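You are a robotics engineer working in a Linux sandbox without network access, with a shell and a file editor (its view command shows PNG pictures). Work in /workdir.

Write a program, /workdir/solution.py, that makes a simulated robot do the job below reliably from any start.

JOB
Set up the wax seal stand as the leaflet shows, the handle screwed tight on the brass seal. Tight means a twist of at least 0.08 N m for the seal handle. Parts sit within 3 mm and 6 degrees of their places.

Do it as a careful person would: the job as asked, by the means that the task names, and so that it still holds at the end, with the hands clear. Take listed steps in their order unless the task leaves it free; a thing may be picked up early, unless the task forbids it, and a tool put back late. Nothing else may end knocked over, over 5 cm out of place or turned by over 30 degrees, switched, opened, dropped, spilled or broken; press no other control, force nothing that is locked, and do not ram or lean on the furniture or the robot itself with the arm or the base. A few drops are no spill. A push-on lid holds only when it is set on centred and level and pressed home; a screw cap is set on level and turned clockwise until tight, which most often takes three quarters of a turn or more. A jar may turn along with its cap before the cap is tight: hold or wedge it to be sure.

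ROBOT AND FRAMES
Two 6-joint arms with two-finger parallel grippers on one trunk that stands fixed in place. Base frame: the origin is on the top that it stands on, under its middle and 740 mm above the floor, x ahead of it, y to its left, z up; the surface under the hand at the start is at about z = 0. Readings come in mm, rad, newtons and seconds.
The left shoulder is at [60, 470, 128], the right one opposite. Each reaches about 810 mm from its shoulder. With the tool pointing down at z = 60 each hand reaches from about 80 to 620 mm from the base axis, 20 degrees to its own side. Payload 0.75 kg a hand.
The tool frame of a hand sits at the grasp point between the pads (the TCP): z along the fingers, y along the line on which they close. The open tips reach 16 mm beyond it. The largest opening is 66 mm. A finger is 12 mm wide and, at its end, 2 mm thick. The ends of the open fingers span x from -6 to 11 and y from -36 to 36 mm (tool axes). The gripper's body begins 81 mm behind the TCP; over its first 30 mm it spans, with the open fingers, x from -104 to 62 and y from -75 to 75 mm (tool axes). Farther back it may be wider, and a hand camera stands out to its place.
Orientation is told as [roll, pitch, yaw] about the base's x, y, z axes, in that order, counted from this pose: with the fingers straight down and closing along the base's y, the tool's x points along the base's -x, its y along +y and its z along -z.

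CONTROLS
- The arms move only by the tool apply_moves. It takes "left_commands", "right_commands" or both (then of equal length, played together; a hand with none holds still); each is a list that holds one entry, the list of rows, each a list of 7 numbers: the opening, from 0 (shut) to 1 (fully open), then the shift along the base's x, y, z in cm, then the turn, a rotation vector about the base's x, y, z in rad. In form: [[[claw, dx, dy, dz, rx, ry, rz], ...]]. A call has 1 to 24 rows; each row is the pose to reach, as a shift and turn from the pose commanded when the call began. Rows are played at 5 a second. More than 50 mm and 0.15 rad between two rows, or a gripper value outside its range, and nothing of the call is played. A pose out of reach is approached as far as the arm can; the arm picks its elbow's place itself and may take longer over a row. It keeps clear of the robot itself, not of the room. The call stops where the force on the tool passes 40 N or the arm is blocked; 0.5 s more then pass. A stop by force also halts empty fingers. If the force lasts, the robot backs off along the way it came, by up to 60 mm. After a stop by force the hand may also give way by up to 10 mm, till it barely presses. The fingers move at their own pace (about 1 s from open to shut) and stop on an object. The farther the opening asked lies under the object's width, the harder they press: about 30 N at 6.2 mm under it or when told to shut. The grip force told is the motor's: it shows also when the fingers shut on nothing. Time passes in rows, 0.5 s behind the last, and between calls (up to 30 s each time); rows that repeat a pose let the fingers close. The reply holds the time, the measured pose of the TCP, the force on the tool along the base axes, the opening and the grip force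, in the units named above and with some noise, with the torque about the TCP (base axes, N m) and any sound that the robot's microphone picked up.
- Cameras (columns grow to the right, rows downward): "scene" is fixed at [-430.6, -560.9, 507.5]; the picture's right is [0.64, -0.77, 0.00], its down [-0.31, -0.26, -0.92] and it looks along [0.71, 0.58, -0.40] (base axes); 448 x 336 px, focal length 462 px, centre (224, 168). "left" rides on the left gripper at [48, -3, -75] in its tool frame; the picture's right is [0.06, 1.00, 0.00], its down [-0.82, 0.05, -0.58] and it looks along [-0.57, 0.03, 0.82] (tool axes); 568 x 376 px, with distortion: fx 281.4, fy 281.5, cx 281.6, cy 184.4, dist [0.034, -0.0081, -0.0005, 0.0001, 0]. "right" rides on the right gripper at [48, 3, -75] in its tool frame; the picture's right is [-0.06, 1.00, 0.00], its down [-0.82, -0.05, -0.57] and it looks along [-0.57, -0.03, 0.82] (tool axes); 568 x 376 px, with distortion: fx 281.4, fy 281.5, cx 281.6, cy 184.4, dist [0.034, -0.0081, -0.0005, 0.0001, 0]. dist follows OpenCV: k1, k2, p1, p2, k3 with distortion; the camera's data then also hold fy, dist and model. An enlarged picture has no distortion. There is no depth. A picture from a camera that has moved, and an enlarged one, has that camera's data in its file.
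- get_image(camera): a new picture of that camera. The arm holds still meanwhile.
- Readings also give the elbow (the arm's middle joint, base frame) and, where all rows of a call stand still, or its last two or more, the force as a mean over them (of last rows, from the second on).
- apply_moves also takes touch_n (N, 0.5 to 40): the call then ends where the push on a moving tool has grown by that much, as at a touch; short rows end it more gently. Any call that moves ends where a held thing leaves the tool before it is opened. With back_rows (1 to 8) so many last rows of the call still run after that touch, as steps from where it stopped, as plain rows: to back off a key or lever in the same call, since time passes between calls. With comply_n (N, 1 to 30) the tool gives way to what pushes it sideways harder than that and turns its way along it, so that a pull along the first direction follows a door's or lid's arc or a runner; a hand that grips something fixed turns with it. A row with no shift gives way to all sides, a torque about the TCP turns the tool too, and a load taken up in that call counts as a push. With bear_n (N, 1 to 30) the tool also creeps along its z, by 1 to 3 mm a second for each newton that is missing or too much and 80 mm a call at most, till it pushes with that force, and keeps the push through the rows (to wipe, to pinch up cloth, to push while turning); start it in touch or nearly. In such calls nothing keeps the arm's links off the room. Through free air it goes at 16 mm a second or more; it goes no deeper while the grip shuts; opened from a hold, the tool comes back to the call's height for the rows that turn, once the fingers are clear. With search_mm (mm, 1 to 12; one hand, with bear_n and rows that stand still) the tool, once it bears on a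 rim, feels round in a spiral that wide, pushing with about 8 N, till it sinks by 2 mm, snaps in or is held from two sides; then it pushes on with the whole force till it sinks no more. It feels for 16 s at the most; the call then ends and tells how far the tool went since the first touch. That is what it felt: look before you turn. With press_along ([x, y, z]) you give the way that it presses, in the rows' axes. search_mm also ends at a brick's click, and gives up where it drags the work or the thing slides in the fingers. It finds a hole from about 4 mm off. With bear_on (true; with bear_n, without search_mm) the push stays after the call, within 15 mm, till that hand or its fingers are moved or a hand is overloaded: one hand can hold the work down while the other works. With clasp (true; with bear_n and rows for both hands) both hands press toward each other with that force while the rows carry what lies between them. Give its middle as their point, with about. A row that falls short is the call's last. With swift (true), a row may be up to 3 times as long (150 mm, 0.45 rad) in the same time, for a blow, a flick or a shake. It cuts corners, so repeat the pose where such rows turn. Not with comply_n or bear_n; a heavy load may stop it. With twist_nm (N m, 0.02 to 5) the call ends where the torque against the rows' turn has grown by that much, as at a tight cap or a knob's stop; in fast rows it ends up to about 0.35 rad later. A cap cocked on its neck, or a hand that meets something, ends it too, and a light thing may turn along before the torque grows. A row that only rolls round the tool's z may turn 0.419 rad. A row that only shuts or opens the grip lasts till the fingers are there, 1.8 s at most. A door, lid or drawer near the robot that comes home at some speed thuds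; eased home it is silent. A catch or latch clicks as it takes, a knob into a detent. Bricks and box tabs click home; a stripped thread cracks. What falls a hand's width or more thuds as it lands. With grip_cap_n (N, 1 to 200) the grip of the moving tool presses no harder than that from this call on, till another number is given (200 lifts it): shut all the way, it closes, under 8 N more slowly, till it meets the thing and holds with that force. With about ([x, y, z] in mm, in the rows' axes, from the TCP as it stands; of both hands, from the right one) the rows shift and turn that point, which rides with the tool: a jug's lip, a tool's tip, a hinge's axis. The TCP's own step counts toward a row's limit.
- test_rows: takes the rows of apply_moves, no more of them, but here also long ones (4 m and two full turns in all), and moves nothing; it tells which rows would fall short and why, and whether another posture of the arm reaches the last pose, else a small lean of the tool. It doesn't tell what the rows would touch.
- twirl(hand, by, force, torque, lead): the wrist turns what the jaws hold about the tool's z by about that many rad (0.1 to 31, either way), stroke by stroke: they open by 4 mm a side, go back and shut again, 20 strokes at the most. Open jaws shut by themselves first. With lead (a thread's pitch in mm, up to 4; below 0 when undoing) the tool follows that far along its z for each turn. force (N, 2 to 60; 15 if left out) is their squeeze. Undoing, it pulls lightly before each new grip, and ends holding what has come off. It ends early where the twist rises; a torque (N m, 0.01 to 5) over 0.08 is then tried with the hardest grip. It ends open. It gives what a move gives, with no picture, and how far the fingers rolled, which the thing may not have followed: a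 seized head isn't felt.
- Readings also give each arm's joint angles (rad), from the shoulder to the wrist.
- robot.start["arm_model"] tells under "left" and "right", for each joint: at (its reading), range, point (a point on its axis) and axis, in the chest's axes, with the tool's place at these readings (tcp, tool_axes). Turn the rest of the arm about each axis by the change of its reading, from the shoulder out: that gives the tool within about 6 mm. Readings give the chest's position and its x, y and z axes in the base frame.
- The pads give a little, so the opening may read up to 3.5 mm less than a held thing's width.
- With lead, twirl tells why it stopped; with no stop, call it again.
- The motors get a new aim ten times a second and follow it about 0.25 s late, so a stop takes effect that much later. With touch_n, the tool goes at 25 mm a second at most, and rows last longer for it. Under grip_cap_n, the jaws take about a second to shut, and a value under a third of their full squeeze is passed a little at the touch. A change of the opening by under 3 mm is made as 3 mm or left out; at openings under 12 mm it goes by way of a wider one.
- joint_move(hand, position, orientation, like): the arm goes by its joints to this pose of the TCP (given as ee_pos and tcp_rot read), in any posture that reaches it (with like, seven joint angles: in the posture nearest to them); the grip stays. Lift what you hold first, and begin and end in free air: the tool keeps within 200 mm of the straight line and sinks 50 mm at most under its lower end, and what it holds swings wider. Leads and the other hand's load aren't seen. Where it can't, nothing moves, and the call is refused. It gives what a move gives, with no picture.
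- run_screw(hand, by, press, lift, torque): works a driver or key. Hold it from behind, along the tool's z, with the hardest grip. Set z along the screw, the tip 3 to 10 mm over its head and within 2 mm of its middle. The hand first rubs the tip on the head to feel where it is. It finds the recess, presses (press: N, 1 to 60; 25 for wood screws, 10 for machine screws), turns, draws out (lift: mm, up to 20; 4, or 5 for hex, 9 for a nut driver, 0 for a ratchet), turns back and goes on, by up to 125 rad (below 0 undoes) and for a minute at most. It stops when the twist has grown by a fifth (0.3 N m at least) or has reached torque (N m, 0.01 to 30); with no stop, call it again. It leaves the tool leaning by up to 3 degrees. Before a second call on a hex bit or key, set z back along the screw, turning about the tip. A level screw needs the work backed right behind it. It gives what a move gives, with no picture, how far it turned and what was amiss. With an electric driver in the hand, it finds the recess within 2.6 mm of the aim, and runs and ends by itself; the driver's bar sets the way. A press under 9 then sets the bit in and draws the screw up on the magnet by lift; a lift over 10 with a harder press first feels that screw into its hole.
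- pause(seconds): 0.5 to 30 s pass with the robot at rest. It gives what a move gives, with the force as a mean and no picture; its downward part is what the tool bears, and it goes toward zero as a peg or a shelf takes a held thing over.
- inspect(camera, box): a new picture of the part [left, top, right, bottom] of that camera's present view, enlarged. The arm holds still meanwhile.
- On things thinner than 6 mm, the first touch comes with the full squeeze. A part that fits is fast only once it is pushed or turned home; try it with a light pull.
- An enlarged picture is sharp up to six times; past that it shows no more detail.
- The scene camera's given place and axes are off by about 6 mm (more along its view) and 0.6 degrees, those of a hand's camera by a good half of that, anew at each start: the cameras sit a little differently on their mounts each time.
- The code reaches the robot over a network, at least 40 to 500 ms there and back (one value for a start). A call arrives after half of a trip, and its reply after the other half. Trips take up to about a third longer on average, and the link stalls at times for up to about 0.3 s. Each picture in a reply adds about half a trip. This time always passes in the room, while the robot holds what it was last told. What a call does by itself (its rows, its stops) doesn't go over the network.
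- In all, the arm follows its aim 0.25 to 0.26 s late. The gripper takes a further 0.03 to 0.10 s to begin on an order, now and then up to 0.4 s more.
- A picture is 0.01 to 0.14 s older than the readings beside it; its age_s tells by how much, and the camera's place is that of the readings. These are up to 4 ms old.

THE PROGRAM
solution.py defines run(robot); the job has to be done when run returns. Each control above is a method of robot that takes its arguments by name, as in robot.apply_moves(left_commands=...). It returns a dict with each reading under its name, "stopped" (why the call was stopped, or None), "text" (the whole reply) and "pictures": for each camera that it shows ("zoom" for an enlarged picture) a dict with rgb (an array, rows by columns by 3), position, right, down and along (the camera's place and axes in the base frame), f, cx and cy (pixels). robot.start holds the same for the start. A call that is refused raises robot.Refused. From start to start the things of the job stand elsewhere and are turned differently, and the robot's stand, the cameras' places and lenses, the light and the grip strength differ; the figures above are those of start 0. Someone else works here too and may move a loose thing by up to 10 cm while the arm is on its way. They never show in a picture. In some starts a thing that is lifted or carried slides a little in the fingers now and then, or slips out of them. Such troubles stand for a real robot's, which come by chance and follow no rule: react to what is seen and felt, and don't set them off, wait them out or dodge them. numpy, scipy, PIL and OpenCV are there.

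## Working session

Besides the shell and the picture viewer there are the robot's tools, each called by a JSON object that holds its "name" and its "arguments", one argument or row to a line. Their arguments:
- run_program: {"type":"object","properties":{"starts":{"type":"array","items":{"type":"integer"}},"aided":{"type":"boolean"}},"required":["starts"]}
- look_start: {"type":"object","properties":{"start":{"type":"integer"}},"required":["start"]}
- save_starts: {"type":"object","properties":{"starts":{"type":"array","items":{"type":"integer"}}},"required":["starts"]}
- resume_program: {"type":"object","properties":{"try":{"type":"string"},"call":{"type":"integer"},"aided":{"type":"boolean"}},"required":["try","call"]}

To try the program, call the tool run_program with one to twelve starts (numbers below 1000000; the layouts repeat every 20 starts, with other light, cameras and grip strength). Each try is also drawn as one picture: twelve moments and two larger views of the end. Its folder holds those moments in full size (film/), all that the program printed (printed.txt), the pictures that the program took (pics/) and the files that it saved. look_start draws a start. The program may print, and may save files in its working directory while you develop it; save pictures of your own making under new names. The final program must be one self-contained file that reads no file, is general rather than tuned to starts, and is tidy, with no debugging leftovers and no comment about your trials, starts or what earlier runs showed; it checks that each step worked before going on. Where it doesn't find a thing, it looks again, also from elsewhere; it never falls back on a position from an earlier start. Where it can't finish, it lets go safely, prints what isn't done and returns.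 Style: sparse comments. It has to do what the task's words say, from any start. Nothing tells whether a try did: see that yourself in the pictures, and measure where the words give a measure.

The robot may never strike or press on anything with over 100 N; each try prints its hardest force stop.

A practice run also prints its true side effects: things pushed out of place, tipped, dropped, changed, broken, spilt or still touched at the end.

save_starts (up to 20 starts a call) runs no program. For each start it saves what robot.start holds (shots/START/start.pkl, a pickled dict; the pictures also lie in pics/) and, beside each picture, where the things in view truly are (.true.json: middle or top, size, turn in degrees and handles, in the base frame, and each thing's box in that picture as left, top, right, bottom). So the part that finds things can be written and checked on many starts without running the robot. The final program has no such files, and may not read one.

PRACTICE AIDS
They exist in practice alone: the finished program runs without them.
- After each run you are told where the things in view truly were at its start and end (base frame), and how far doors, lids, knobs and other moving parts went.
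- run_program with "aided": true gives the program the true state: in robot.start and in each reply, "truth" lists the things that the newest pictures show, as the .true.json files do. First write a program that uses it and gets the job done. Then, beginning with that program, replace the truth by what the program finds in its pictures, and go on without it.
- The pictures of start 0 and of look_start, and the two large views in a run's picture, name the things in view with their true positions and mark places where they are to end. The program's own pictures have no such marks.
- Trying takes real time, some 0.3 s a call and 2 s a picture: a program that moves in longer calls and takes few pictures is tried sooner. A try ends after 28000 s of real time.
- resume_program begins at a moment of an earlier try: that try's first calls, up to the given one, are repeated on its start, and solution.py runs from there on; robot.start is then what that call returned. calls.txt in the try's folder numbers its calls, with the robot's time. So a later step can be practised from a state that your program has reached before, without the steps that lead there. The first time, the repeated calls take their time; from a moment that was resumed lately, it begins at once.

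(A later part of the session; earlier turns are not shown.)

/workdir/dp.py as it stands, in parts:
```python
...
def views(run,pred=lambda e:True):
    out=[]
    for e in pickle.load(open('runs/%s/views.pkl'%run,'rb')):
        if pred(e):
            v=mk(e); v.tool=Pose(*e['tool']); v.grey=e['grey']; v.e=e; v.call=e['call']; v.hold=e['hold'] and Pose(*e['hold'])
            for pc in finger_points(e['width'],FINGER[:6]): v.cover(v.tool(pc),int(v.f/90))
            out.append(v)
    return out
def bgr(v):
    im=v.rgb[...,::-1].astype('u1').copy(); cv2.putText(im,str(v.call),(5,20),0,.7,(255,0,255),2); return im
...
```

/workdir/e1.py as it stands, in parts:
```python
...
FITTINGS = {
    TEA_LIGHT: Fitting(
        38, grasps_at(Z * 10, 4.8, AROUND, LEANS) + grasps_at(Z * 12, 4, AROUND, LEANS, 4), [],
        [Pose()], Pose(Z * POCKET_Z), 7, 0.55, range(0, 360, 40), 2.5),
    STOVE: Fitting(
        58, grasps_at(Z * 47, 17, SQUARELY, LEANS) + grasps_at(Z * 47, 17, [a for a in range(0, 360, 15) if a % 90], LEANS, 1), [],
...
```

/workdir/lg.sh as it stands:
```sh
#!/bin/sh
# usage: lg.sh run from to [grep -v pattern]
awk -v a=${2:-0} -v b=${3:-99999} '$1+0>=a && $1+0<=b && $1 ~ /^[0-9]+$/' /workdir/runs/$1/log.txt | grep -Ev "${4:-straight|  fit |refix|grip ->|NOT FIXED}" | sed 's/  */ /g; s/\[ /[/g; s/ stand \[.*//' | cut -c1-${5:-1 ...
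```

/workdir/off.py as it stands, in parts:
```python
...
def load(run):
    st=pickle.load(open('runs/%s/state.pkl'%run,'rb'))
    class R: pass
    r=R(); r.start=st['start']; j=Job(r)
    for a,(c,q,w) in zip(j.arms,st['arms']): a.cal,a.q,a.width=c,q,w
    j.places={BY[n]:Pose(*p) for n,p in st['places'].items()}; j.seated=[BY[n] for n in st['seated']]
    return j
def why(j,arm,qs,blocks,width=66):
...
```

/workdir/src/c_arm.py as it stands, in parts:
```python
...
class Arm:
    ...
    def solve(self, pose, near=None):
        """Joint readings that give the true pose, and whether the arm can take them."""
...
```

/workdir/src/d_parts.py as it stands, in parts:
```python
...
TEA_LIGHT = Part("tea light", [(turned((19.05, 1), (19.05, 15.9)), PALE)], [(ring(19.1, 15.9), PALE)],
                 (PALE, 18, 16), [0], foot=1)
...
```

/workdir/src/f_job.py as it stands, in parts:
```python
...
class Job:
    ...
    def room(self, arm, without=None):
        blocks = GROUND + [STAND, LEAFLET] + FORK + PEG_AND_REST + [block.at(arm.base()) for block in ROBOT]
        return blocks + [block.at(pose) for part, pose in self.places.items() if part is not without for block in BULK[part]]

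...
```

{"name": "run_program", "arguments": {
  "starts": [42,46,49,50,51,52,53,54,55,56,57,58]
}}

```text
start 42: the program ran to its end; ended at 643 s after 462 calls; force stops 0; side effects: none; picture: runs/026_start42/film.png
truly, at the start (base frame, mm): tea light middle [306.0, 90.0, 15.0], turned 148.0 degrees; wax stove middle [301.0, -110.0, 35.0], turned 121.0 degrees; melting spoon middle [155.0, 246.0, 15.0], turned 25.0 degrees; brass seal middle [107.0, -220.0, 21.0], turned 28.0 degrees; seal handle middle [276.0, -206.0, 20.0], turned 94.0 degrees; wax seal stand leaflet middle [484.0, 8.0, 133.0], turned -94.0 degrees; marble stand middle [195.0, 25.0, 47.0], turned -90.0 degrees; wax seal board middle [215.0, 25.0, 10.0], turned -90.0 degrees; jute twine middle [530.0, -405.0, 37.0], turned 90.0 degrees
truly, at the end (base frame, mm): tea light middle [194.0, 25.0, 30.0], turned 109.0 degrees; wax stove middle [195.0, 25.0, 50.0], turned 180.0 degrees; melting spoon middle [195.0, 68.0, 80.0], turned -90.0 degrees; brass seal middle [195.0, -43.0, 36.0], turned 0.0 degrees; seal handle middle [195.0, -43.0, 75.0], turned 121.0 degrees; jute twine middle [530.0, -405.0, 37.0], turned 90.0 degrees; envelope pack middle [520.0, 515.0, 10.0], turned -83.0 degrees; marble stand middle [195.0, 25.0, 47.0], turned -90.0 degrees; wax seal stand leaflet middle [484.0, 8.0, 133.0], turned -94.0 degrees; wax seal board middle [215.0, 25.0, 10.0], turned -90.0 degrees

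start 46: the program ran to its end; ended at 845 s after 522 calls; force stops 0; side effects: none; picture: runs/026_start46/film.png
truly, at the start (base frame, mm): tea light middle [344.0, 138.0, 15.0], turned 166.0 degrees; wax stove middle [367.0, 25.0, 35.0], turned -9.0 degrees; melting spoon middle [265.0, 290.0, 11.0], turned 161.0 degrees; brass seal middle [152.0, 124.0, 21.0], turned 175.0 degrees; seal handle middle [176.0, -10.0, 20.0], turned 67.0 degrees; wax seal stand leaflet middle [521.0, -5.0, 133.0], turned -92.0 degrees; marble stand middle [245.0, 25.0, 47.0], turned -90.0 degrees; wax seal board middle [265.0, 25.0, 10.0], turned -90.0 degrees
truly, at the end (base frame, mm): tea light middle [245.0, 25.0, 30.0], turned 166.0 degrees; wax stove middle [245.0, 25.0, 50.0], turned -1.0 degrees; melting spoon middle [246.0, 68.0, 80.0], turned -90.0 degrees; brass seal middle [245.0, -43.0, 36.0], turned -92.0 degrees; seal handle middle [245.0, -43.0, 75.0], turned -21.0 degrees; jute twine middle [580.0, -405.0, 37.0], turned 90.0 degrees; envelope pack middle [570.0, 515.0, 10.0], turned -83.0 degrees; marble stand middle [245.0, 25.0, 47.0], turned -90.0 degrees; wax seal board middle [265.0, 25.0, 10.0], turned -90.0 degrees

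start 49: the program ran to its end; ended at 883 s after 497 calls; force stops 0; side effects: none; picture: runs/026_start49/film.png
truly, at the start (base frame, mm): tea light middle [290.0, 191.0, 15.0], turned 78.0 degrees; wax stove middle [331.0, -54.0, 35.0], turned -1.0 degrees; melting spoon middle [170.0, 168.0, 15.0], turned -77.0 degrees; brass seal middle [192.0, -243.0, 21.0], turned 115.0 degrees; seal handle middle [264.0, -268.0, 20.0], turned 0.0 degrees; wax seal stand leaflet middle [499.0, 14.0, 133.0], turned -85.0 degrees; marble stand middle [195.0, -25.0, 47.0], turned -90.0 degrees; wax seal board middle [215.0, -25.0, 10.0], turned -90.0 degrees; jute twine middle [530.0, -455.0, 37.0], turned 90.0 degrees
truly, at the end (base frame, mm): tea light middle [195.0, -25.0, 30.0], turned 38.0 degrees; wax stove middle [195.0, -25.0, 50.0], turned 0.0 degrees; melting spoon middle [196.0, 19.0, 80.0], turned -91.0 degrees; brass seal middle [195.0, -93.0, 36.0], turned 178.0 degrees; seal handle middle [195.0, -93.0, 75.0], turned 20.0 degrees; jute twine middle [530.0, -455.0, 37.0], turned 90.0 degrees

start 50: the program ran to its end; ended at 733 s after 516 calls; force stops 0; side effects: none; picture: runs/026_start50/film.png
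truly, at the start (base frame, mm): tea light middle [233.0, 233.0, 15.0], turned -117.0 degrees; wax stove middle [299.0, -62.0, 35.0], turned 71.0 degrees; melting spoon middle [77.0, 245.0, 12.0], turned 38.0 degrees; brass seal middle [271.0, -232.0, 21.0], turned -155.0 degrees; seal handle middle [96.0, -65.0, 18.0], turned 66.0 degrees; wax seal stand leaflet middle [469.0, 151.0, 133.0], turned -93.0 degrees; marble stand middle [195.0, 25.0, 47.0], turned -90.0 degrees; wax seal board middle [215.0, 25.0, 10.0], turned -90.0 degrees; envelope pack middle [520.0, 515.0, 10.0], turned -83.0 degrees; jute twine middle [530.0, -405.0, 37.0], turned 90.0 degrees
truly, at the end (base frame, mm): tea light middle [194.0, 26.0, 30.0], turned -152.0 degrees; wax stove middle [195.0, 25.0, 50.0], turned 90.0 degrees; melting spoon middle [195.0, 68.0, 80.0], turned -90.0 degrees; brass seal middle [195.0, -43.0, 36.0], turned 178.0 degrees; seal handle middle [195.0, -43.0, 75.0], turned 144.0 degrees; jute twine middle [530.0, -405.0, 37.0], turned 90.0 degrees; wax seal stand leaflet middle [469.0, 151.0, 133.0], turned -93.0 degrees; envelope pack middle [520.0, 515.0, 10.0], turned -83.0 degrees; marble stand middle [195.0, 25.0, 47.0], turned -90.0 degrees; wax seal board middle [215.0, 25.0, 10.0], turned -90.0 degrees

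start 51: the program ran to its end; ended at 740 s after 490 calls; force stops 0; side effects: none; picture: runs/026_start51/film.png
truly, at the start (base frame, mm): tea light middle [369.0, -92.0, 15.0], turned -30.0 degrees; wax stove middle [341.0, -221.0, 35.0], turned -157.0 degrees; melting spoon middle [357.0, 219.0, 11.0], turned 5.0 degrees; brass seal middle [162.0, 113.0, 21.0], turned -104.0 degrees; seal handle middle [238.0, -200.0, 20.0], turned -27.0 degrees; marble stand middle [245.0, -25.0, 47.0], turned -90.0 degrees; wax seal board middle [265.0, -25.0, 10.0], turned -90.0 degrees; wax seal stand leaflet middle [545.0, -77.0, 133.0], turned -91.0 degrees
truly, at the end (base frame, mm): tea light middle [245.0, -25.0, 30.0], turned -25.0 degrees; wax stove middle [245.0, -26.0, 50.0], turned -180.0 degrees; melting spoon middle [245.0, 18.0, 80.0], turned -90.0 degrees; brass seal middle [245.0, -93.0, 36.0], turned -1.0 degrees; seal handle middle [245.0, -93.0, 75.0], turned 110.0 degrees; jute twine middle [580.0, -455.0, 37.0], turned 90.0 degrees; envelope pack middle [570.0, 465.0, 10.0], turned -83.0 degrees; wax seal stand leaflet middle [545.0, -77.0, 133.0], turned -91.0 degrees; marble stand middle [245.0, -25.0, 47.0], turned -90.0 degrees; wax seal board middle [265.0, -25.0, 10.0], turned -90.0 degrees

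start 52: the program ran to its end; ended at 1397 s after 786 calls; force stops 0; side effects: none; picture: runs/026_start52/film.png
truly, at the start (base frame, mm): tea light middle [345.0, 136.0, 15.0], turned 127.0 degrees; wax stove middle [336.0, -160.0, 35.0], turned 177.0 degrees; melting spoon middle [194.0, 218.0, 13.0], turned -85.0 degrees; brass seal middle [170.0, -23.0, 21.0], turned 79.0 degrees; seal handle middle [161.0, -227.0, 20.0], turned -109.0 degrees; wax seal stand leaflet middle [525.0, -35.0, 133.0], turned -85.0 degrees; marble stand middle [245.0, -25.0, 47.0], turned -90.0 degrees; wax seal board middle [265.0, -25.0, 10.0], turned -90.0 degrees; jute twine middle [580.0, -455.0, 37.0], turned 90.0 degrees
truly, at the end (base frame, mm): tea light middle [245.0, -24.0, 30.0], turned 45.0 degrees; wax stove middle [245.0, -24.0, 50.0], turned 180.0 degrees; melting spoon middle [245.0, 19.0, 80.0], turned -90.0 degrees; brass seal middle [242.0, -89.0, 42.0], turned -33.0 degrees; seal handle middle [243.0, -90.0, 82.0], turned 109.0 degrees; jute twine middle [580.0, -455.0, 37.0], turned 90.0 degrees; marble stand middle [245.0, -24.0, 47.0], turned -90.0 degrees; wax seal board middle [265.0, -25.0, 10.0], turned -90.0 degrees; wax seal stand leaflet middle [525.0, -35.0, 133.0], turned -85.0 degrees
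EXC Lost('no way was found to take the seal')
['the seal is not in its place', 'the handle is not in its place', 'the handle is not screwed tight']

start 53: the program ran to its end; ended at 655 s after 477 calls; force stops 0; side effects: none; picture: runs/026_start53/film.png
truly, at the start (base frame, mm): tea light middle [402.0, 180.0, 15.0], turned -72.0 degrees; wax stove middle [304.0, -147.0, 35.0], turned 41.0 degrees; melting spoon middle [242.0, 246.0, 15.0], turned 87.0 degrees; seal handle middle [193.0, -151.0, 16.0], turned -126.0 degrees; marble stand middle [295.0, 25.0, 47.0], turned -90.0 degrees; wax seal board middle [315.0, 25.0, 10.0], turned -90.0 degrees; wax seal stand leaflet middle [604.0, -34.0, 133.0], turned -90.0 degrees; jute twine middle [630.0, -405.0, 37.0], turned 90.0 degrees
truly, at the end (base frame, mm): tea light middle [294.0, 25.0, 30.0], turned -115.0 degrees; wax stove middle [295.0, 25.0, 50.0], turned 90.0 degrees; melting spoon middle [295.0, 68.0, 80.0], turned -90.0 degrees; brass seal middle [295.0, -43.0, 36.0], turned 89.0 degrees; seal handle middle [295.0, -43.0, 75.0], turned 136.0 degrees; jute twine middle [630.0, -405.0, 37.0], turned 90.0 degrees; envelope pack middle [620.0, 515.0, 10.0], turned -83.0 degrees; marble stand middle [295.0, 25.0, 47.0], turned -90.0 degrees; wax seal board middle [315.0, 25.0, 10.0], turned -90.0 degrees

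start 54: the program ran to its end; ended at 685 s after 456 calls; force stops 0; side effects: none; picture: runs/026_start54/film.png
truly, at the start (base frame, mm): tea light middle [298.0, 97.0, 15.0], turned 177.0 degrees; wax stove middle [298.0, -86.0, 35.0], turned -18.0 degrees; melting spoon middle [91.0, 231.0, 11.0], turned -125.0 degrees; seal handle middle [28.0, -265.0, 12.0], turned -123.0 degrees; wax seal stand leaflet middle [479.0, 112.0, 133.0], turned -90.0 degrees; marble stand middle [195.0, 25.0, 47.0], turned -90.0 degrees; wax seal board middle [215.0, 25.0, 10.0], turned -90.0 degrees; jute twine middle [530.0, -405.0, 37.0], turned 90.0 degrees
truly, at the end (base frame, mm): tea light middle [195.0, 25.0, 30.0], turned 174.0 degrees; wax stove middle [195.0, 25.0, 50.0], turned 0.0 degrees; melting spoon middle [195.0, 68.0, 80.0], turned -90.0 degrees; brass seal middle [195.0, -43.0, 36.0], turned 88.0 degrees; seal handle middle [195.0, -43.0, 75.0], turned 69.0 degrees; jute twine middle [530.0, -405.0, 37.0], turned 90.0 degrees; wax seal stand leaflet middle [479.0, 112.0, 133.0], turned -90.0 degrees; marble stand middle [195.0, 25.0, 47.0], turned -90.0 degrees

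start 55: the program ran to its end; ended at 1064 s after 690 calls; force stops 0; side effects: none; picture: runs/026_start55/film.png
truly, at the start (base frame, mm): tea light middle [297.0, -58.0, 15.0], turned -164.0 degrees; wax stove middle [314.0, 100.0, 35.0], turned 67.0 degrees; melting spoon middle [159.0, 222.0, 15.0], turned -18.0 degrees; brass seal middle [214.0, -249.0, 16.0], turned -68.0 degrees; seal handle middle [131.0, -179.0, 20.0], turned 111.0 degrees; wax seal stand leaflet middle [514.0, 16.0, 133.0], turned -90.0 degrees; marble stand middle [195.0, 25.0, 47.0], turned -90.0 degrees; wax seal board middle [215.0, 25.0, 10.0], turned -90.0 degrees; jute twine middle [530.0, -405.0, 37.0], turned 90.0 degrees
truly, at the end (base frame, mm): tea light middle [195.0, 25.0, 30.0], turned -163.0 degrees; wax stove middle [195.0, 25.0, 50.0], turned 90.0 degrees; melting spoon middle [195.0, 69.0, 80.0], turned -90.0 degrees; brass seal middle [195.0, -51.0, 35.0], turned -120.0 degrees; seal handle middle [191.0, -20.0, 76.0], turned -27.0 degrees; jute twine middle [530.0, -405.0, 37.0], turned 90.0 degrees; envelope pack middle [520.0, 515.0, 10.0], turned -83.0 degrees; marble stand middle [195.0, 25.0, 47.0], turned -90.0 degrees; wax seal stand leaflet middle [514.0, 16.0, 133.0], turned -90.0 degrees
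EXC Lost('no way was found to take the seal')
['the seal is not in its place', 'the handle is not in its place', 'the handle is not screwed tight']

start 56: the program ran to its end; ended at 694 s after 422 calls; force stops 0; side effects: none; picture: runs/026_start56/film.png
truly, at the start (base frame, mm): tea light middle [345.0, 88.0, 15.0], turned -19.0 degrees; wax stove middle [262.0, -151.0, 35.0], turned 156.0 degrees; melting spoon middle [246.0, 306.0, 12.0], turned -85.0 degrees; brass seal middle [147.0, -187.0, 21.0], turned -3.0 degrees; seal handle middle [342.0, -214.0, 19.0], turned -96.0 degrees; marble stand middle [245.0, 25.0, 47.0], turned -90.0 degrees; wax seal board middle [265.0, 25.0, 10.0], turned -90.0 degrees; wax seal stand leaflet middle [535.0, -5.0, 133.0], turned -94.0 degrees; jute twine middle [580.0, -405.0, 37.0], turned 90.0 degrees
truly, at the end (base frame, mm): tea light middle [245.0, 26.0, 30.0], turned -20.0 degrees; wax stove middle [245.0, 25.0, 50.0], turned 180.0 degrees; melting spoon middle [246.0, 68.0, 80.0], turned -90.0 degrees; brass seal middle [245.0, -43.0, 36.0], turned -2.0 degrees; seal handle middle [245.0, -43.0, 75.0], turned -31.0 degrees; jute twine middle [580.0, -405.0, 37.0], turned 90.0 degrees; marble stand middle [245.0, 25.0, 47.0], turned -90.0 degrees; wax seal board middle [265.0, 25.0, 10.0], turned -90.0 degrees

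start 57: the program ran to its end; ended at 120 s after 48 calls; force stops 0; side effects: none; picture: runs/026_start57/film.png
truly, at the start (base frame, mm): tea light middle [338.0, 5.0, 14.0], turned 94.0 degrees; wax stove middle [294.0, -75.0, 35.0], turned -167.0 degrees; melting spoon middle [86.0, 197.0, 12.0], turned -17.0 degrees; brass seal middle [175.0, -152.0, 21.0], turned -17.0 degrees; seal handle middle [124.0, -187.0, 20.0], turned -61.0 degrees; wax seal stand leaflet middle [492.0, -61.0, 133.0], turned -89.0 degrees; marble stand middle [195.0, -25.0, 47.0], turned -90.0 degrees; wax seal board middle [215.0, -25.0, 10.0], turned -90.0 degrees; jute twine middle [530.0, -455.0, 37.0], turned 90.0 degrees
truly, at the end (base frame, mm): tea light middle [338.0, 5.0, 14.0], turned 94.0 degrees; wax stove middle [294.0, -75.0, 35.0], turned -167.0 degrees; melting spoon middle [86.0, 197.0, 12.0], turned -17.0 degrees; brass seal middle [175.0, -152.0, 21.0], turned -17.0 degrees; seal handle middle [124.0, -187.0, 20.0], turned -61.0 degrees; jute twine middle [530.0, -455.0, 37.0], turned 90.0 degrees; envelope pack middle [520.0, 465.0, 10.0], turned -83.0 degrees; wax seal stand leaflet middle [492.0, -61.0, 133.0], turned -89.0 degrees; marble stand middle [195.0, -25.0, 47.0], turned -90.0 degrees; wax seal board middle [215.0, -25.0, 10.0], turned -90.0 degrees
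EXC Lost('no way was found to take the tea light')
['the tea light is not in its place', 'the stove is not in its place', 'the spoon is not in its place', 'the seal is not in its place', 'the handle is not in its place', 'the handle is not screwed tight']

start 58: the program ran to its end; ended at 865 s after 556 calls; force stops 0; side effects: none; picture: runs/026_start58/film.png
truly, at the start (base frame, mm): tea light middle [422.0, 127.0, 15.0], turned -105.0 degrees; wax stove middle [417.0, -291.0, 35.0], turned -27.0 degrees; melting spoon middle [256.0, 82.0, 15.0], turned -179.0 degrees; brass seal middle [291.0, -245.0, 21.0], turned 4.0 degrees; seal handle middle [287.0, -413.0, 12.0], turned -138.0 degrees; marble stand middle [295.0, -75.0, 47.0], turned -90.0 degrees; wax seal board middle [315.0, -75.0, 10.0], turned -90.0 degrees; wax seal stand leaflet middle [575.0, -127.0, 133.0], turned -91.0 degrees
truly, at the end (base frame, mm): tea light middle [295.0, -75.0, 30.0], turned -138.0 degrees; wax stove middle [295.0, -74.0, 50.0], turned 0.0 degrees; melting spoon middle [295.0, -31.0, 80.0], turned -90.0 degrees; brass seal middle [295.0, -143.0, 36.0], turned -1.0 degrees; seal handle middle [295.0, -143.0, 75.0], turned -127.0 degrees; envelope pack middle [620.0, 415.0, 10.0], turned -83.0 degrees; jute twine middle [630.0, -505.0, 37.0], turned 90.0 degrees; marble stand middle [295.0, -75.0, 47.0], turned -90.0 degrees; wax seal stand leaflet middle [575.0, -127.0, 133.0], turned -91.0 degrees; wax seal board middle [315.0, -75.0, 10.0], turned -90.0 degrees
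```

```bash
cd /workdir; cat > tr.sh <<'E'
#!/bin/sh
for d in runs/$1_*; do echo "== $d: $(grep -E 'TROUBLE|CALL|in_place -> False|search [a-z]+( light)? $' $d/log.txt | grep -vE 'move TROUBLE|joint_move|pause|twist_nm' | sed 's/  */ /g; s/CALL apply_moves {} stopped in row [0-9]* //' | cut -c1-${2:-75} | head -${3:-8} | tr '\n' '|')"; done
E
chmod +x tr.sh; ./tr.sh 026
```

```text
== runs/026_start42: 
== runs/026_start46:  154 (left hand): the held thing left the tool; the commanded pose is now t| 154 seat TROUBLE a move was stopped: stopped in row 5 (left hand): the hel| 162 search spoon |
== runs/026_start49: 
== runs/026_start50: 
== runs/026_start51:  167 (left hand): the held thing left the tool; the commanded pose is now t| 167 take TROUBLE a move was stopped: stopped in row 6 (left hand): the hel| 174 search seal |
== runs/026_start52:  221 seat TROUBLE the tea light did not go in| 668 measure_handle TROUBLE the handle does not stand on the seal| 668 tighten TROUBLE the handle does not stand on the seal| 692 in_place -> False handle miss [-2.38 2.44 6.77 0.51 0.69 -3.65]| 705 in_place -> False seal miss [-0.09 -0.07 -0.11 0.14 -0.11 -1.15]| 705 search seal | 710 search seal | 711 search seal |
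== runs/026_start53: 
== runs/026_start54: 
== runs/026_start55:  34 search tea light | 182 (right hand): the held thing left the tool; the commanded pose is now | 182 seat TROUBLE a move was stopped: stopped in row 5 (right hand): the he| 189 search seal | 241 in_place -> False seal miss [ 0.36 -1.25 2.36 -6.94 -0.31 -0.27]| 290 in_place -> False seal miss [ 0.34 -1.22 6.86 -4.22 -1.27 -0.25]| 359 in_place -> False seal miss [ 0.28 -2.42 6.05 -0.81 -2.72 -1.05]| 498 measure_handle TROUBLE the handle does not stand on the seal|
== runs/026_start56: 
== runs/026_start57:  26 search tea light | 30 search tea light | 31 search tea light | 32 search tea light | 33 search tea light | 34 reach_for TROUBLE no way was found to take the tea light| 34 search tea light | 36 search tea light |
== runs/026_start58:  90 search TROUBLE the handle was not found|
```

```bash
cd /workdir; ./lg.sh 026_start52 0 225 "  fit |refix|grip ->|NOT FIXED|find ->|straight" | grep -E "plan|follow|check_hold|TROUBLE" | cut -c1-110 | head -24; echo ...; ./lg.sh 026_start52 560 712 "  fit |refix|grip ->|NOT FIXED|find ->|straight" | cut -c1-130 | head -40
```

```text
 25 plan -> tea light left grasp [97.41 160.16 29.19] [-176.7 -34.5 -0. ] lean 0 goal [0. 0. 23.] [0. 0. -40.]
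 31 follow tea light 3 [100.19 161.44 7.99] [-0. -0. -1.3] moved [-0.01 0.14 0. -0.02 -0.01 -3.38] 0.73
 40 check_hold -> tea light part [99.99 163.15 19.91] [0.7 0.4 -0.8]
 44 check_hold -> tea light part [-1.47 -0.39 51.4 ] [-0.8 0.3 -40.2]
 48 check_hold -> tea light part [1.24 1.66 35.99] [0.5 -0.1 -39.8]
 66 check_hold -> tea light part [-4.23 -0.16 36.74] [-1.5 18.1 -38.8]
 86 check_hold -> tea light part [0.48 -0.43 36.94] [0.1 -0.1 -40. ]
 106 check_hold -> tea light part [1.02 -0.12 34.47] [-0. -0.3 -40. ]
 113 check_hold -> tea light part [0.44 0.13 29.42] [-0.7 0.1 -40.4]
 121 check_hold -> tea light part [0.04 0.41 29.64] [0.1 -0.3 -39.9]
 128 check_hold -> tea light part [-0.12 0.06 29.68] [-0.6 0.4 -40. ]
 132 check_hold -> tea light part [-0.24 -1.29 38.31] [-0.1 0.3 -40.3]
 139 check_hold -> tea light part [1.27 -0.68 29.55] [-0.7 -0.7 -40.3]
 155 check_hold -> tea light part [0.43 -0.31 36.13] [0.1 -0. -40. ]
 175 check_hold -> tea light part [1.31 -0.91 37.32] [-0. -0.5 -40. ]
 182 check_hold -> tea light part [1.3 -1.18 29.47] [-0.2 -0.1 -39.7]
 197 check_hold -> tea light part [0.3 -1.42 29.2 ] [-0.2 -0.3 -39.9]
 201 check_hold -> tea light part [-0.81 -0.46 35.88] [-0.3 0.4 -40. ]
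 211 check_hold -> tea light part [-0.5 0.61 30.37] [-0.3 -0.2 -39.8]
 220 check_hold -> tea light part [0.46 -0.02 28.82] [-0.3 -0.6 -40.1]
 221 seat TROUBLE the tea light did not go in
 221 move TROUBLE the tea light did not go in
...
 565 measure_handle -> 2.91 [0.29 -66.64 42.82] [-0.1 -0.2 -30.1] tool [1.89 -66.05 101.27]
 574 measure_handle -> 2.00 [-0.12 -67.45 41.91] [-0.1 -0.1 -30.1] tool [0.4 -67.31 103.14]
 584 measure_handle -> 1.63 [0.18 -66.85 41.54] [-0.1 -0.2 -30.1] tool [2.41 -66.69 102.38]
 592 measure_handle -> 1.51 [0.19 -66.98 41.42] [-0.1 -0.2 -30.1] tool [0.62 -66.81 97.95]
 598 measure_handle -> 0.70 [-0.04 -67.07 40.61] [-0.1 -0.2 -30.2] tool [-0.15 -67.61 98.09]
 632 measure_handle -> 0.29 [-0.04 -67.22 40.21] [-0. -0.2 -30.2] tool [-0.97 -67.2 102.99]
 654 bears_twist -> False least 0.186 twist 0.14 q5 0.45
 655 bears_twist -> False least 0.186 twist 0.14 q5 0.55
 668 measure_handle TROUBLE the handle does not stand on the seal
 668 tighten TROUBLE the handle does not stand on the seal
 668 empty_hands 
 674 review 
 679 in_place -> True spoon miss [-0.03 0.1 0.64 0.02 -0.36 -0.35]
 692 in_place -> False handle miss [-2.38 2.44 6.77 0.51 0.69 -3.65]
 705 in_place -> False seal miss [-0.09 -0.07 -0.11 0.14 -0.11 -1.15]
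 705 move seal
 705 reach_for seal
 705 search seal 
 710 search seal 
 711 search seal 
 712 search seal 
```

```bash
cd /workdir; ./lg.sh 026_start52 545 668 "  fit |refix|NOT FIXED|find ->" | cut -c1-120 | head -64; sed -n 632,668p runs/026_start52/calls.txt | awk '{print $4}' | uniq -c
```

```text
 545 straight -> err [-0.23 0. -0.15] F [-2.8 -5.4 -6. ] 
 546 grip -> 0 24.4
 548 grip -> 38 38.4
 551 measure_handle -> 3.64 [0.1 -67.12 43.56] [-0.1 -0.1 -30.1] tool [1.9 -66.49 103.73]
 552 straight -> err [0.16 0.08 -0.61] F [6.5 9.7 2.5] 
 553 grip -> 0 24.4
 555 grip -> 38 38.4
 558 measure_handle -> 3.18 [-0.33 -67.54 43.09] [-0.1 -0.2 -30.1] tool [-1.05 -68.07 99.73]
 559 straight -> err [0.2 0.05 0.64] F [-6.3 -11.6 -3.1] 
 560 grip -> 0 24.2
 562 grip -> 38 38.4
 565 measure_handle -> 2.91 [0.29 -66.64 42.82] [-0.1 -0.2 -30.1] tool [1.89 -66.05 101.27]
 566 straight -> err [-0.62 -0.49 -1.02] F [-1.5 -1.9 2.3] 
 567 straight -> err [-0.12 0.53 -1.47] F [5.7 11.6 -1.1] 
 568 straight -> err [-0.41 0.31 0.12] F [1.6 3.7 -5.9] 
 569 grip -> 0 24.4
 571 grip -> 38 38.4
 574 measure_handle -> 2.00 [-0.12 -67.45 41.91] [-0.1 -0.1 -30.1] tool [0.4 -67.31 103.14]
 575 straight -> err [-0.8 0.88 -1.77] F [1.7 2.8 5.7] 
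 576 straight -> err [-1.01 -0.42 -1.49] F [1.3 5. -6.1] 
 577 straight -> err [-1.01 -0.12 -0.68] F [-1. -0.3 -6.6] 
 578 straight -> err [1.13 0.35 0.64] F [1.9 5.7 -3.9] 
 579 grip -> 0 24.4
 581 grip -> 38 38.4
 584 measure_handle -> 1.63 [0.18 -66.85 41.54] [-0.1 -0.2 -30.1] tool [2.41 -66.69 102.38]
 585 straight -> err [-0.6 -0.31 -0.75] F [-3.5 -7.2 -0.4] 
 586 straight -> err [-0.3 0.09 -0.74] F [1.4 3.1 -0.4] 
 587 grip -> 0 24.4
 589 grip -> 38 38.4
 592 measure_handle -> 1.51 [0.19 -66.98 41.42] [-0.1 -0.2 -30.1] tool [0.62 -66.81 97.95]
 593 grip -> 0 24.4
 595 grip -> 38 38.4
 598 measure_handle -> 0.70 [-0.04 -67.07 40.61] [-0.1 -0.2 -30.2] tool [-0.15 -67.61 98.09]
 599 straight -> err [0.79 1.06 0.92] F [-4.9 -7.7 -1.4] 
 600 straight -> err [-0.81 -0.84 -1.48] F [-2.9 -6.7 -0.7] 
 601 straight -> err [0.68 1.07 0.01] F [6.5 12.5 -1. ] 
 602 straight -> err [-0.01 -0.04 0.58] F [5.6 9.1 -3. ] 
 603 grip -> 0 24.4
 629 grip -> 38 38.4
 632 measure_handle -> 0.29 [-0.04 -67.22 40.21] [-0. -0.2 -30.2] tool [-0.97 -67.2 102.99]
 633 straight -> err [0.68 0.05 -3.45] F [-0.5 -0.3 3.9] 
 634 straight -> err [-0.09 -2.09 -3.13] F [-1.9 -0.4 -6. ] 
 635 straight -> err [1.19 -0.67 -0.85] F [0.6 -1.3 -5.6] 
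 636 straight -> err [-0.13 0.35 0.37] F [1.1 3.4 -5. ] 
 637 grip -> 0 24.4
 654 bears_twist -> False least 0.186 twist 0.14 q5 0.45
 655 bears_twist -> False least 0.186 twist 0.14 q5 0.55
 665 grip -> 38 38.2
 668 measure_handle TROUBLE the handle does not stand on the seal
 668 tighten TROUBLE the handle does not stand on the seal
 668 empty_hands 
      1 inspect
     24 apply_moves
      1 pause
      1 apply_moves
      1 pause
      7 apply_moves
      1 get_image
      1 inspect
```

```bash
cd /workdir; ./lg.sh 026_start55 175 520 "  fit |refix|grip ->|NOT FIXED|find ->|straight|reach_for|let_go|^ [0-9]* (move|seat|take) " | cut -c1-135 | head -60
```

```text
 181 check_hold -> seal part [17.86 -270.05 17.63] [27.9 5.4 20.9]
 181 seat right 
 182 CALL apply_moves {} stopped in row 5 (right hand): the held thing left the tool; the commanded pose is now the measured one | stop
 182 seat TROUBLE a move was stopped: stopped in row 5 (right hand): the held thing left the tool; the commanded pose is now the measur
 182 move TROUBLE a move was stopped: stopped in row 5 (right hand): the held thing left the tool; the commanded pose is now the measur
 182 empty_hands 
 185 review 
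 189 in_place -> True spoon miss [0.09 -0.14 0.26 0.26 0.47 0.5 ]
 189 search seal 
 194 move seal
 194 plan -> seal right grasp [66.25 -274.64 23.4 ] [-91. 148.5 9.6] lean 8 goal [0.33 -68.07 22.99] [0. 0. 0.1] True
 200 follow seal 3 [66.58 -273.46 5.05] [20.9 -3.7 -27.8] moved [1.16 0.83 2.55 10.91 -6.74 -1.47] 0.46
 200 take right seal 
 210 check_hold -> seal part [67.48 -272.83 12.62] [12.9 -1.7 -27.3]
 210 seat right 
 214 check_hold -> seal part [1.35 -68.69 48.44] [-0.4 0.4 0.1]
 218 check_hold -> seal part [-0.71 -68.96 36.11] [-0.5 0.1 -0.2]
 223 check_hold -> seal part [-0.46 -68.56 25.72] [0.4 0.3 -0.2]
 241 in_place -> False seal miss [0.36 -1.25 2.36 -6.94 -0.31 -0.27]
 241 move seal
 241 plan -> seal right grasp [0.59 -63.44 48.81] [123.6 -124. 7.9] lean 7 goal [0.29 -67.88 22.92] [0. 0. -0.1] True
 250 follow seal 3 [0.21 -67.54 29.99] [-0. -0. -1.6] moved [-0.49 1.78 4.64 6.91 0.2 -1.42] 0.38
 250 take right seal 
 259 check_hold -> seal part [-0.03 -66.51 28.34] [-6.6 -0.5 -1. ]
 259 seat right 
 263 check_hold -> seal part [-0.45 -67.2 49.42] [-0.2 0.2 -0.4]
 267 check_hold -> seal part [0.48 -69.34 36.35] [-0.4 0. -0.6]
 272 check_hold -> seal part [-0.46 -68.48 24.67] [0.1 0.5 -0.2]
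 290 in_place -> False seal miss [0.34 -1.22 6.86 -4.22 -1.27 -0.25]
 290 move seal
 290 plan -> seal right grasp [0.19 -64.58 50.2 ] [125.3 -126.2 6. ] lean 4 goal [0.3 -67.82 22.92] [0. 0. -0.1] True
 299 follow seal 3 [0.48 -68.12 29.96] [-0. -0. 0.7] moved [-0.14 0.97 0.18 4.17 1.29 1.13] 0.68
 299 take right seal 
 308 check_hold -> seal part [-0.15 -68.01 44.26] [6.5 0.5 0.2]
 308 seat right 
 311 check_hold -> seal part [0.7 -68.43 51.6 ] [0.2 -0.2 0.5]
 315 check_hold -> seal part [0.09 -67.86 36.98] [0.3 0.2 0.2]
 320 check_hold -> seal part [0.64 -68.2 30.04] [-1. -0. -0.]
 328 check_hold -> seal part [0.47 -68.12 29.32] [-0.8 -0.1 -0.2]
 338 check_hold -> seal part [-0.76 -64.89 39.26] [0.7 -0.3 0.7]
 342 check_hold -> seal part [-0.23 -69.65 27.58] [-0.4 0.3 -0.1]
 359 in_place -> False seal miss [0.28 -2.42 6.05 -0.81 -2.72 -1.05]
 359 move seal
 359 plan -> seal right grasp [-0.34 -66.95 49.61] [-125. 127.5 -3.9] lean 3 goal [0.18 -67.88 22.88] [0. 0. -0.2] True
 368 follow seal 3 [-0.03 -69.86 30.04] [-0. -0. -0.] moved [-0.61 0.38 1.07 0.78 2.7 1.11] 0.51
 368 take right seal 
 377 check_hold -> seal part [0.52 -62.92 37.32] [20.8 1.2 -0.1]
 377 seat right 
 381 check_hold -> seal part [-1.17 -67.49 52.66] [0. -0.1 0.1]
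 385 check_hold -> seal part [-0.92 -68.87 36.94] [-0. 0.2 0.1]
 398 check_hold -> seal part [0.5 -68.29 27.4 ] [0.4 -0.3 0. ]
 408 in_place -> True seal miss [-0.4 -0.33 0.88 0.05 -0.04 -0.4 ]
 408 move handle
 408 plan -> handle right grasp [-60.51 -228.09 26.1 ] [-99.6 -129.3 -17.6] lean 20 goal [20. -200. 8.] [0. 0. -60.] False
 415 follow handle 3 [-78.24 -172.36 15.58] [52. 72.3 -57.5] moved [-2.71 -1.07 -2.18 -1.65 -0.49 3.71] 0.78
 415 take right handle 
 424 check_hold -> handle part [-77.2 -171.8 31.35] [51.6 70.5 -58.2]
 424 set_down right 
 429 check_hold -> handle part [20.45 -199.27 32.94] [0.2 0.2 -60.1]
 436 move handle
```

```bash
cd /workdir; cat > t1.py <<'E'
from dp import *
vs=views('026_start55',lambda e:e['call'] in (180,199,209,222,227,231,249,258,271,276,397,403,407,408,180,181,200,210,223,228,250,259,272,398))
print([v.call for v in vs])
ims=[cv2.resize(bgr(v),(300,200)) for v in vs if v.f>400][:15]
while len(ims)%5: ims.append(ims[0]*0)
cv2.imwrite('v/a.png',np.vstack([np.hstack(ims[i:i+5]) for i in range(0,len(ims),5)]))
E
python3 t1.py; ./lg.sh 026_start55 160 182 "  fit |refix|NOT FIXED|find ->" | cut -c1-120 | head -20;  ./lg.sh 026_start55 436 520 "  fit |refix|grip ->|NOT FIXED|find ->|straight|reach_for|let_go|^ [0-9]* (move|seat|take) " | cut -c1-135 | head -16
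```

```text
[180, 181, 199, 200, 209, 210, 222, 223, 228, 249, 250, 258, 259, 271, 272, 397, 398, 403, 407, 408]
 160 grip -> 66.0 65.9
 165 notice -> True
 165 plan -> seal right grasp [22.21 -280.31 22.46] [-88.4 -129.4 -21.1] lean 27 goal [0.33 -68.07 22.99] [-0. 0. -179.9
 172 follow seal 3 [17.47 -269.02 5.01] [27.3 5.3 21.2] moved [-0.43 0.11 -0.3 0.79 0.57 0.36] 0.86
 172 take right seal 
 173 grip -> 33 32.7
 174 straight -> err [-0.47 -0.35 2.27] F [2.7 0.4 6.9] 
 175 straight -> err [0.22 -0.99 0.2 ] F [3.6 0.2 6.4] 
 176 straight -> err [-2.44 0.29 0.1 ] F [0.1 -0.9 5. ] 
 177 straight -> err [0.33 0.25 0.21] F [-7.4 -6.5 1.7] 
 178 grip -> 0 23.5
 179 straight -> err [-1.41 -1.2 -1.62] F [-1.3 -0.3 -11.7] 
 181 check_hold -> seal part [17.86 -270.05 17.63] [27.9 5.4 20.9]
 181 seat right 
 182 CALL apply_moves {} stopped in row 5 (right hand): the held thing left the tool; the commanded pose is now the meas
 182 seat TROUBLE a move was stopped: stopped in row 5 (right hand): the held thing left the tool; the commanded pose is
 182 move TROUBLE a move was stopped: stopped in row 5 (right hand): the held thing left the tool; the commanded pose is
 182 empty_hands 
 436 move handle
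 436 plan -> handle right grasp [20. -200. 64.] [127.3 -127.3 0. ] lean 0 goal [0.21 -67.95 44.91] [0. 0. -60.] True
 445 follow handle 3 [19.29 -196.24 7.99] [-0. 0. -58.] moved [-0.71 3.76 -0.01 -0.01 0.02 2. ] 0.78
 445 take right handle 
 454 check_hold -> handle part [19.03 -194.67 21.34] [0.2 0. -57.9]
 454 seat right 
 458 check_hold -> handle part [-1.12 -68.42 63.2 ] [-0.4 -0.2 -60. ]
 462 check_hold -> handle part [0.81 -68.48 52.88] [-0.1 -0.2 -60.1]
 469 check_hold -> handle part [0.84 -68.15 46.49] [-0.1 -0.2 -60.6]
 479 in_place -> True handle miss [-0.56 -1.75 1.19 0.02 0.11 -5.44]
 479 tighten 
 486 measure_handle -> 6.67 [-0.71 -71.37 46.58] [-1.4 -1.2 -65.5] tool [-0.47 -67.71 152.89]
 491 measure_handle -> 6.77 [-0.19 -71.32 46.67] [-1.2 -1.7 -65.5] tool [-0.67 -70.68 104.99]
 498 measure_handle TROUBLE the handle does not stand on the seal
 498 tighten TROUBLE the handle does not stand on the seal
 498 empty_hands 
```

View /workdir/v/a.png

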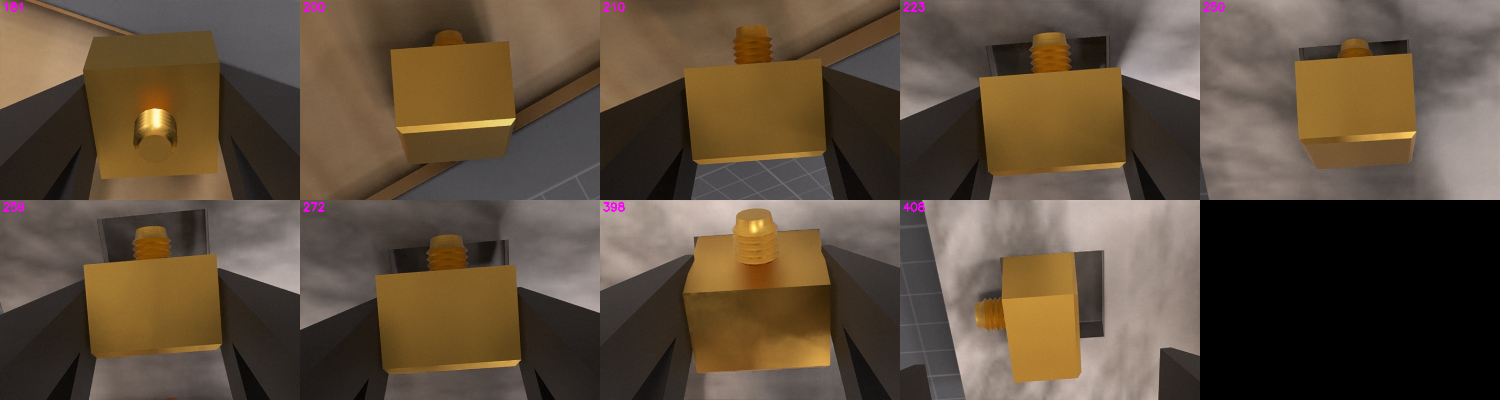

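```bash
cd /workdir; cat > t1.py <<'E'
from off import *
import json
j=load('026_start57'); p=TEA_LIGHT; print({k.name:v.p for k,v in j.places.items()}, j.places[p].R[:,2])
f=FITTINGS[p]; arm=j.arms[0]; blocks=j.room(arm,p)
for g in range(0,90,7):
    t=j.places[p]@f.grasps[g]; q,ok=arm.solve(t); print(ok,t.R[:,2],end=' '); why(j,arm,[q],blocks,46)
for s in range(20):
    T={t['name']:t for c in ('left','right','scene') for t in json.load(open('shots/%d/pics/000_%s.true.json'%(s,c)))['things']}
    l=T['wax seal stand leaflet']; print(np.array(l['centre'][:2])-T['marble stand']['centre'][:2],l['yaw'],end=';')
print(l)
E
python3 t1.py | cut -c1-600 | sed 's/| fore.*//'
```

```text
{'stove': array([ 99.22, -49.57,   7.83]), 'spoon': array([-67.4 , 210.01,  23.52]), 'seal': array([ -19.69, -126.59,    8.02]), 'handle': array([ -35.74, -161.56,   16.2 ]), 'tea light': array([139.3 ,  31.56,   8.82])} [ 0.47 -0.05  0.88]
True [-0.07  0.01 -1.  ] [1.   0.82 0.97 0.08 1.41 0.86] [148.  31.  29.] hand -67 blk [353.   0.  70.] ball [ -92.    0. -120.   42.] 
False [-0.47  0.05 -0.88] [ 0.89  1.4  -0.09  0.42  2.16  1.28] [145.  42.  24.] hand -118 blk [353.   0.  70.] ball [ -92.    0. -120.   42.] 
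False [-0.73 -0.18 -0.66] [0.77 1.3  0.26 0.79 1.99 1.59] [152.  37.  22.] hand -142 blk [353.   0.  70.] ball [ -92.    0. -120.   42.] 
False [-0.4   0.25 -0.88] [0.95 1.01 0.7  0.19 1.89 2.17] [126.  72.  22.] hand -54 blk [353.   0.  70.] ball [ -6. -58. -95.  36.] 
True [-0.45 -0.15 -0.88] [0.85 0.92 0.85 0.48 1.57 2.48] [149.  36.  27.] hand -79 blk [353.   0.  70.] ball [ -6. -58. -95.  36.] 
False [-0.67  0.34 -0.66] [0.9  1.08 0.7  0.28 2.14 3.11] [107. 117.  19.] hand -51 blk [353.   0.  70.] ball [   0.    0. -200.   50.] 
False [-0.47  0.05 -0.88] [ 0.9   1.25  0.2   0.4   2.03 -2.61] [145.  35.  28.] hand -47 blk [353.   0.  70.] ball [ 50.   0. -86.  20.] 
True [-0.07  0.01 -1.  ] [ 1.01  0.8   1.    0.08  1.39 -2.27] [142.  31.  29.] hand -11 blk [353.   0.  70.] ball [ 50.   0. -86.  20.] 
False [-0.61 -0.06 -0.79] [ 0.83  1.26  0.25  0.59  2.   -1.55] [146.  35.  27.] hand -77 blk [353.   0.  70.] ball [   0.    0. -200.   50.] 
False [-0.35  0.22 -0.91] [ 0.97  0.97  0.75  0.17  1.8  -1.3 ] [125.  62.  22.] hand -33 blk [353.   0.  70.] ball [ -6.  58. -95.  36.] 
True [-0.41 -0.36 -0.84] [ 0.81  0.79  1.13  0.62  1.31 -0.79] [149.  32.  28.] hand -79 blk [353.   0.  70.] ball [ -6.  58. -95.  36.] 
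False [-0.47  0.05 -0.88] [ 0.89  0.98  0.74  0.35  1.76 -0.28] [135.  52.  22.] hand -66 blk [353.   0.  70.] ball [ -6.  58. -95.  36.] 
False [-0.67  0.34 -0.66] [ 0.9   1.09  0.7   0.28  2.14 -0.04] [107. 117.  16.] hand -72 blk [353.   0.  70.] ball [ -92.    0. -120.   42.] 
[286. -55.] -92.0;[281. -53.] -89.0;[289. -17.] -94.0;[285.  66.] -86.0;[279.  68.] -87.0;[296. -90.] -97.0;[276. -30.] -92.0;[310.  98.] -91.0;[286.  82.] -82.0;[304.  39.] -85.0;[274. 126.] -93.0;[300. -52.] -91.0;[280. -10.] -85.0;[309. -59.] -90.0;[284.  87.] -90.0;[319.  -9.] -90.0;[290. -30.] -94.0;[297. -36.] -89.0;[280. -52.] -91.0;[308. -88.] -91.0;{'name': 'wax seal stand leaflet', 'centre': [553.0, -113.0, 133.0], 'size': [420.0, 193.0, 265.0], 'yaw': -91.0, 'tilt': 0, 'foot_top_z': [0.0, 265.0], 'box': [0, 62, 169, 219]}
```

```bash
cd /workdir; cat > sh.py <<'E'
import sys,glob,re,collections,numpy as np
D=collections.defaultdict(list)
for f in sorted(sum((glob.glob('runs/%s*/log.txt'%r) for r in sys.argv[1:]),[])):
    fits=[]
    for l in open(f):
        w=l.split()
        if len(w)>2 and w[1]=='fit': fits.append(float(w[-1])); continue
        if len(w)>4 and w[1] in('in_place','check_hold','measure_handle') and w[2]=='->' and fits:
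            name=w[4] if w[1]=='in_place' else w[3] if w[1]=='check_hold' else ''
            D[w[1],name,w[3] if w[1]=='in_place' else ''].append((max(fits[-3:]) if w[1]=='in_place' else max(fits),f[9+2:-8][3:])); fits=[]
        if len(w)>3 and w[1]=='follow': D['follow',w[2],''].append((float(w[-1]),f[14:-8]))
for k in sorted(D):
    v=sorted(D[k]); print(*k,len(v),'med %.2f'%v[len(v)//2][0],' '.join('%.2f@%s'%x for x in v[:6]))
E
python3 sh.py 026
```

```text
check_hold handle  78 med 0.53 0.42@53 0.45@58 0.46@54 0.46@55 0.46@56 0.47@52
check_hold seal  72 med 0.71 0.53@55 0.53@55 0.55@55 0.57@55 0.58@55 0.59@55
check_hold spoon  48 med 0.78 0.63@52 0.68@42 0.68@46 0.68@50 0.69@56 0.69@58
check_hold stove  48 med 0.71 0.66@53 0.67@58 0.68@49 0.68@56 0.69@46 0.69@51
check_hold tea  70 med 0.60 0.41@51 0.46@51 0.46@56 0.49@52 0.51@52 0.51@52
follow handle  24 med 0.74 0.46@58 0.55@54 0.58@53 0.60@49 0.62@46 0.66@55
follow seal  16 med 0.85 0.38@55 0.46@55 0.50@49 0.51@55 0.68@55 0.77@42
follow spoon  13 med 0.78 0.62@54 0.68@56 0.70@42 0.70@51 0.71@50 0.72@52
follow stove  11 med 0.72 0.67@51 0.70@56 0.71@53 0.71@54 0.72@49 0.72@55
follow tea  12 med 0.71 0.52@50 0.66@51 0.68@55 0.69@42 0.69@52 0.71@53
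in_place handle False 3 med 0.20 0.12@55 0.20@52 0.22@55
in_place handle True 21 med 0.65 0.36@42 0.52@49 0.55@49 0.55@55 0.58@46 0.59@51
in_place seal False 5 med 0.32 0.15@52 0.31@55 0.32@55 0.35@55 0.37@55
in_place seal True 12 med 0.91 0.26@55 0.54@55 0.83@49 0.90@46 0.90@51 0.90@58
in_place spoon True 29 med 0.79 0.75@51 0.75@56 0.77@42 0.77@49 0.77@52 0.78@53
in_place stove True 12 med 0.76 0.70@51 0.70@53 0.73@46 0.73@49 0.74@56 0.75@52
in_place tea True 11 med 0.66 0.51@51 0.54@52 0.57@42 0.58@50 0.65@53 0.66@58
measure_handle   115 med 0.60 0.50@49 0.53@49 0.54@42 0.54@49 0.54@51 0.55@46
```

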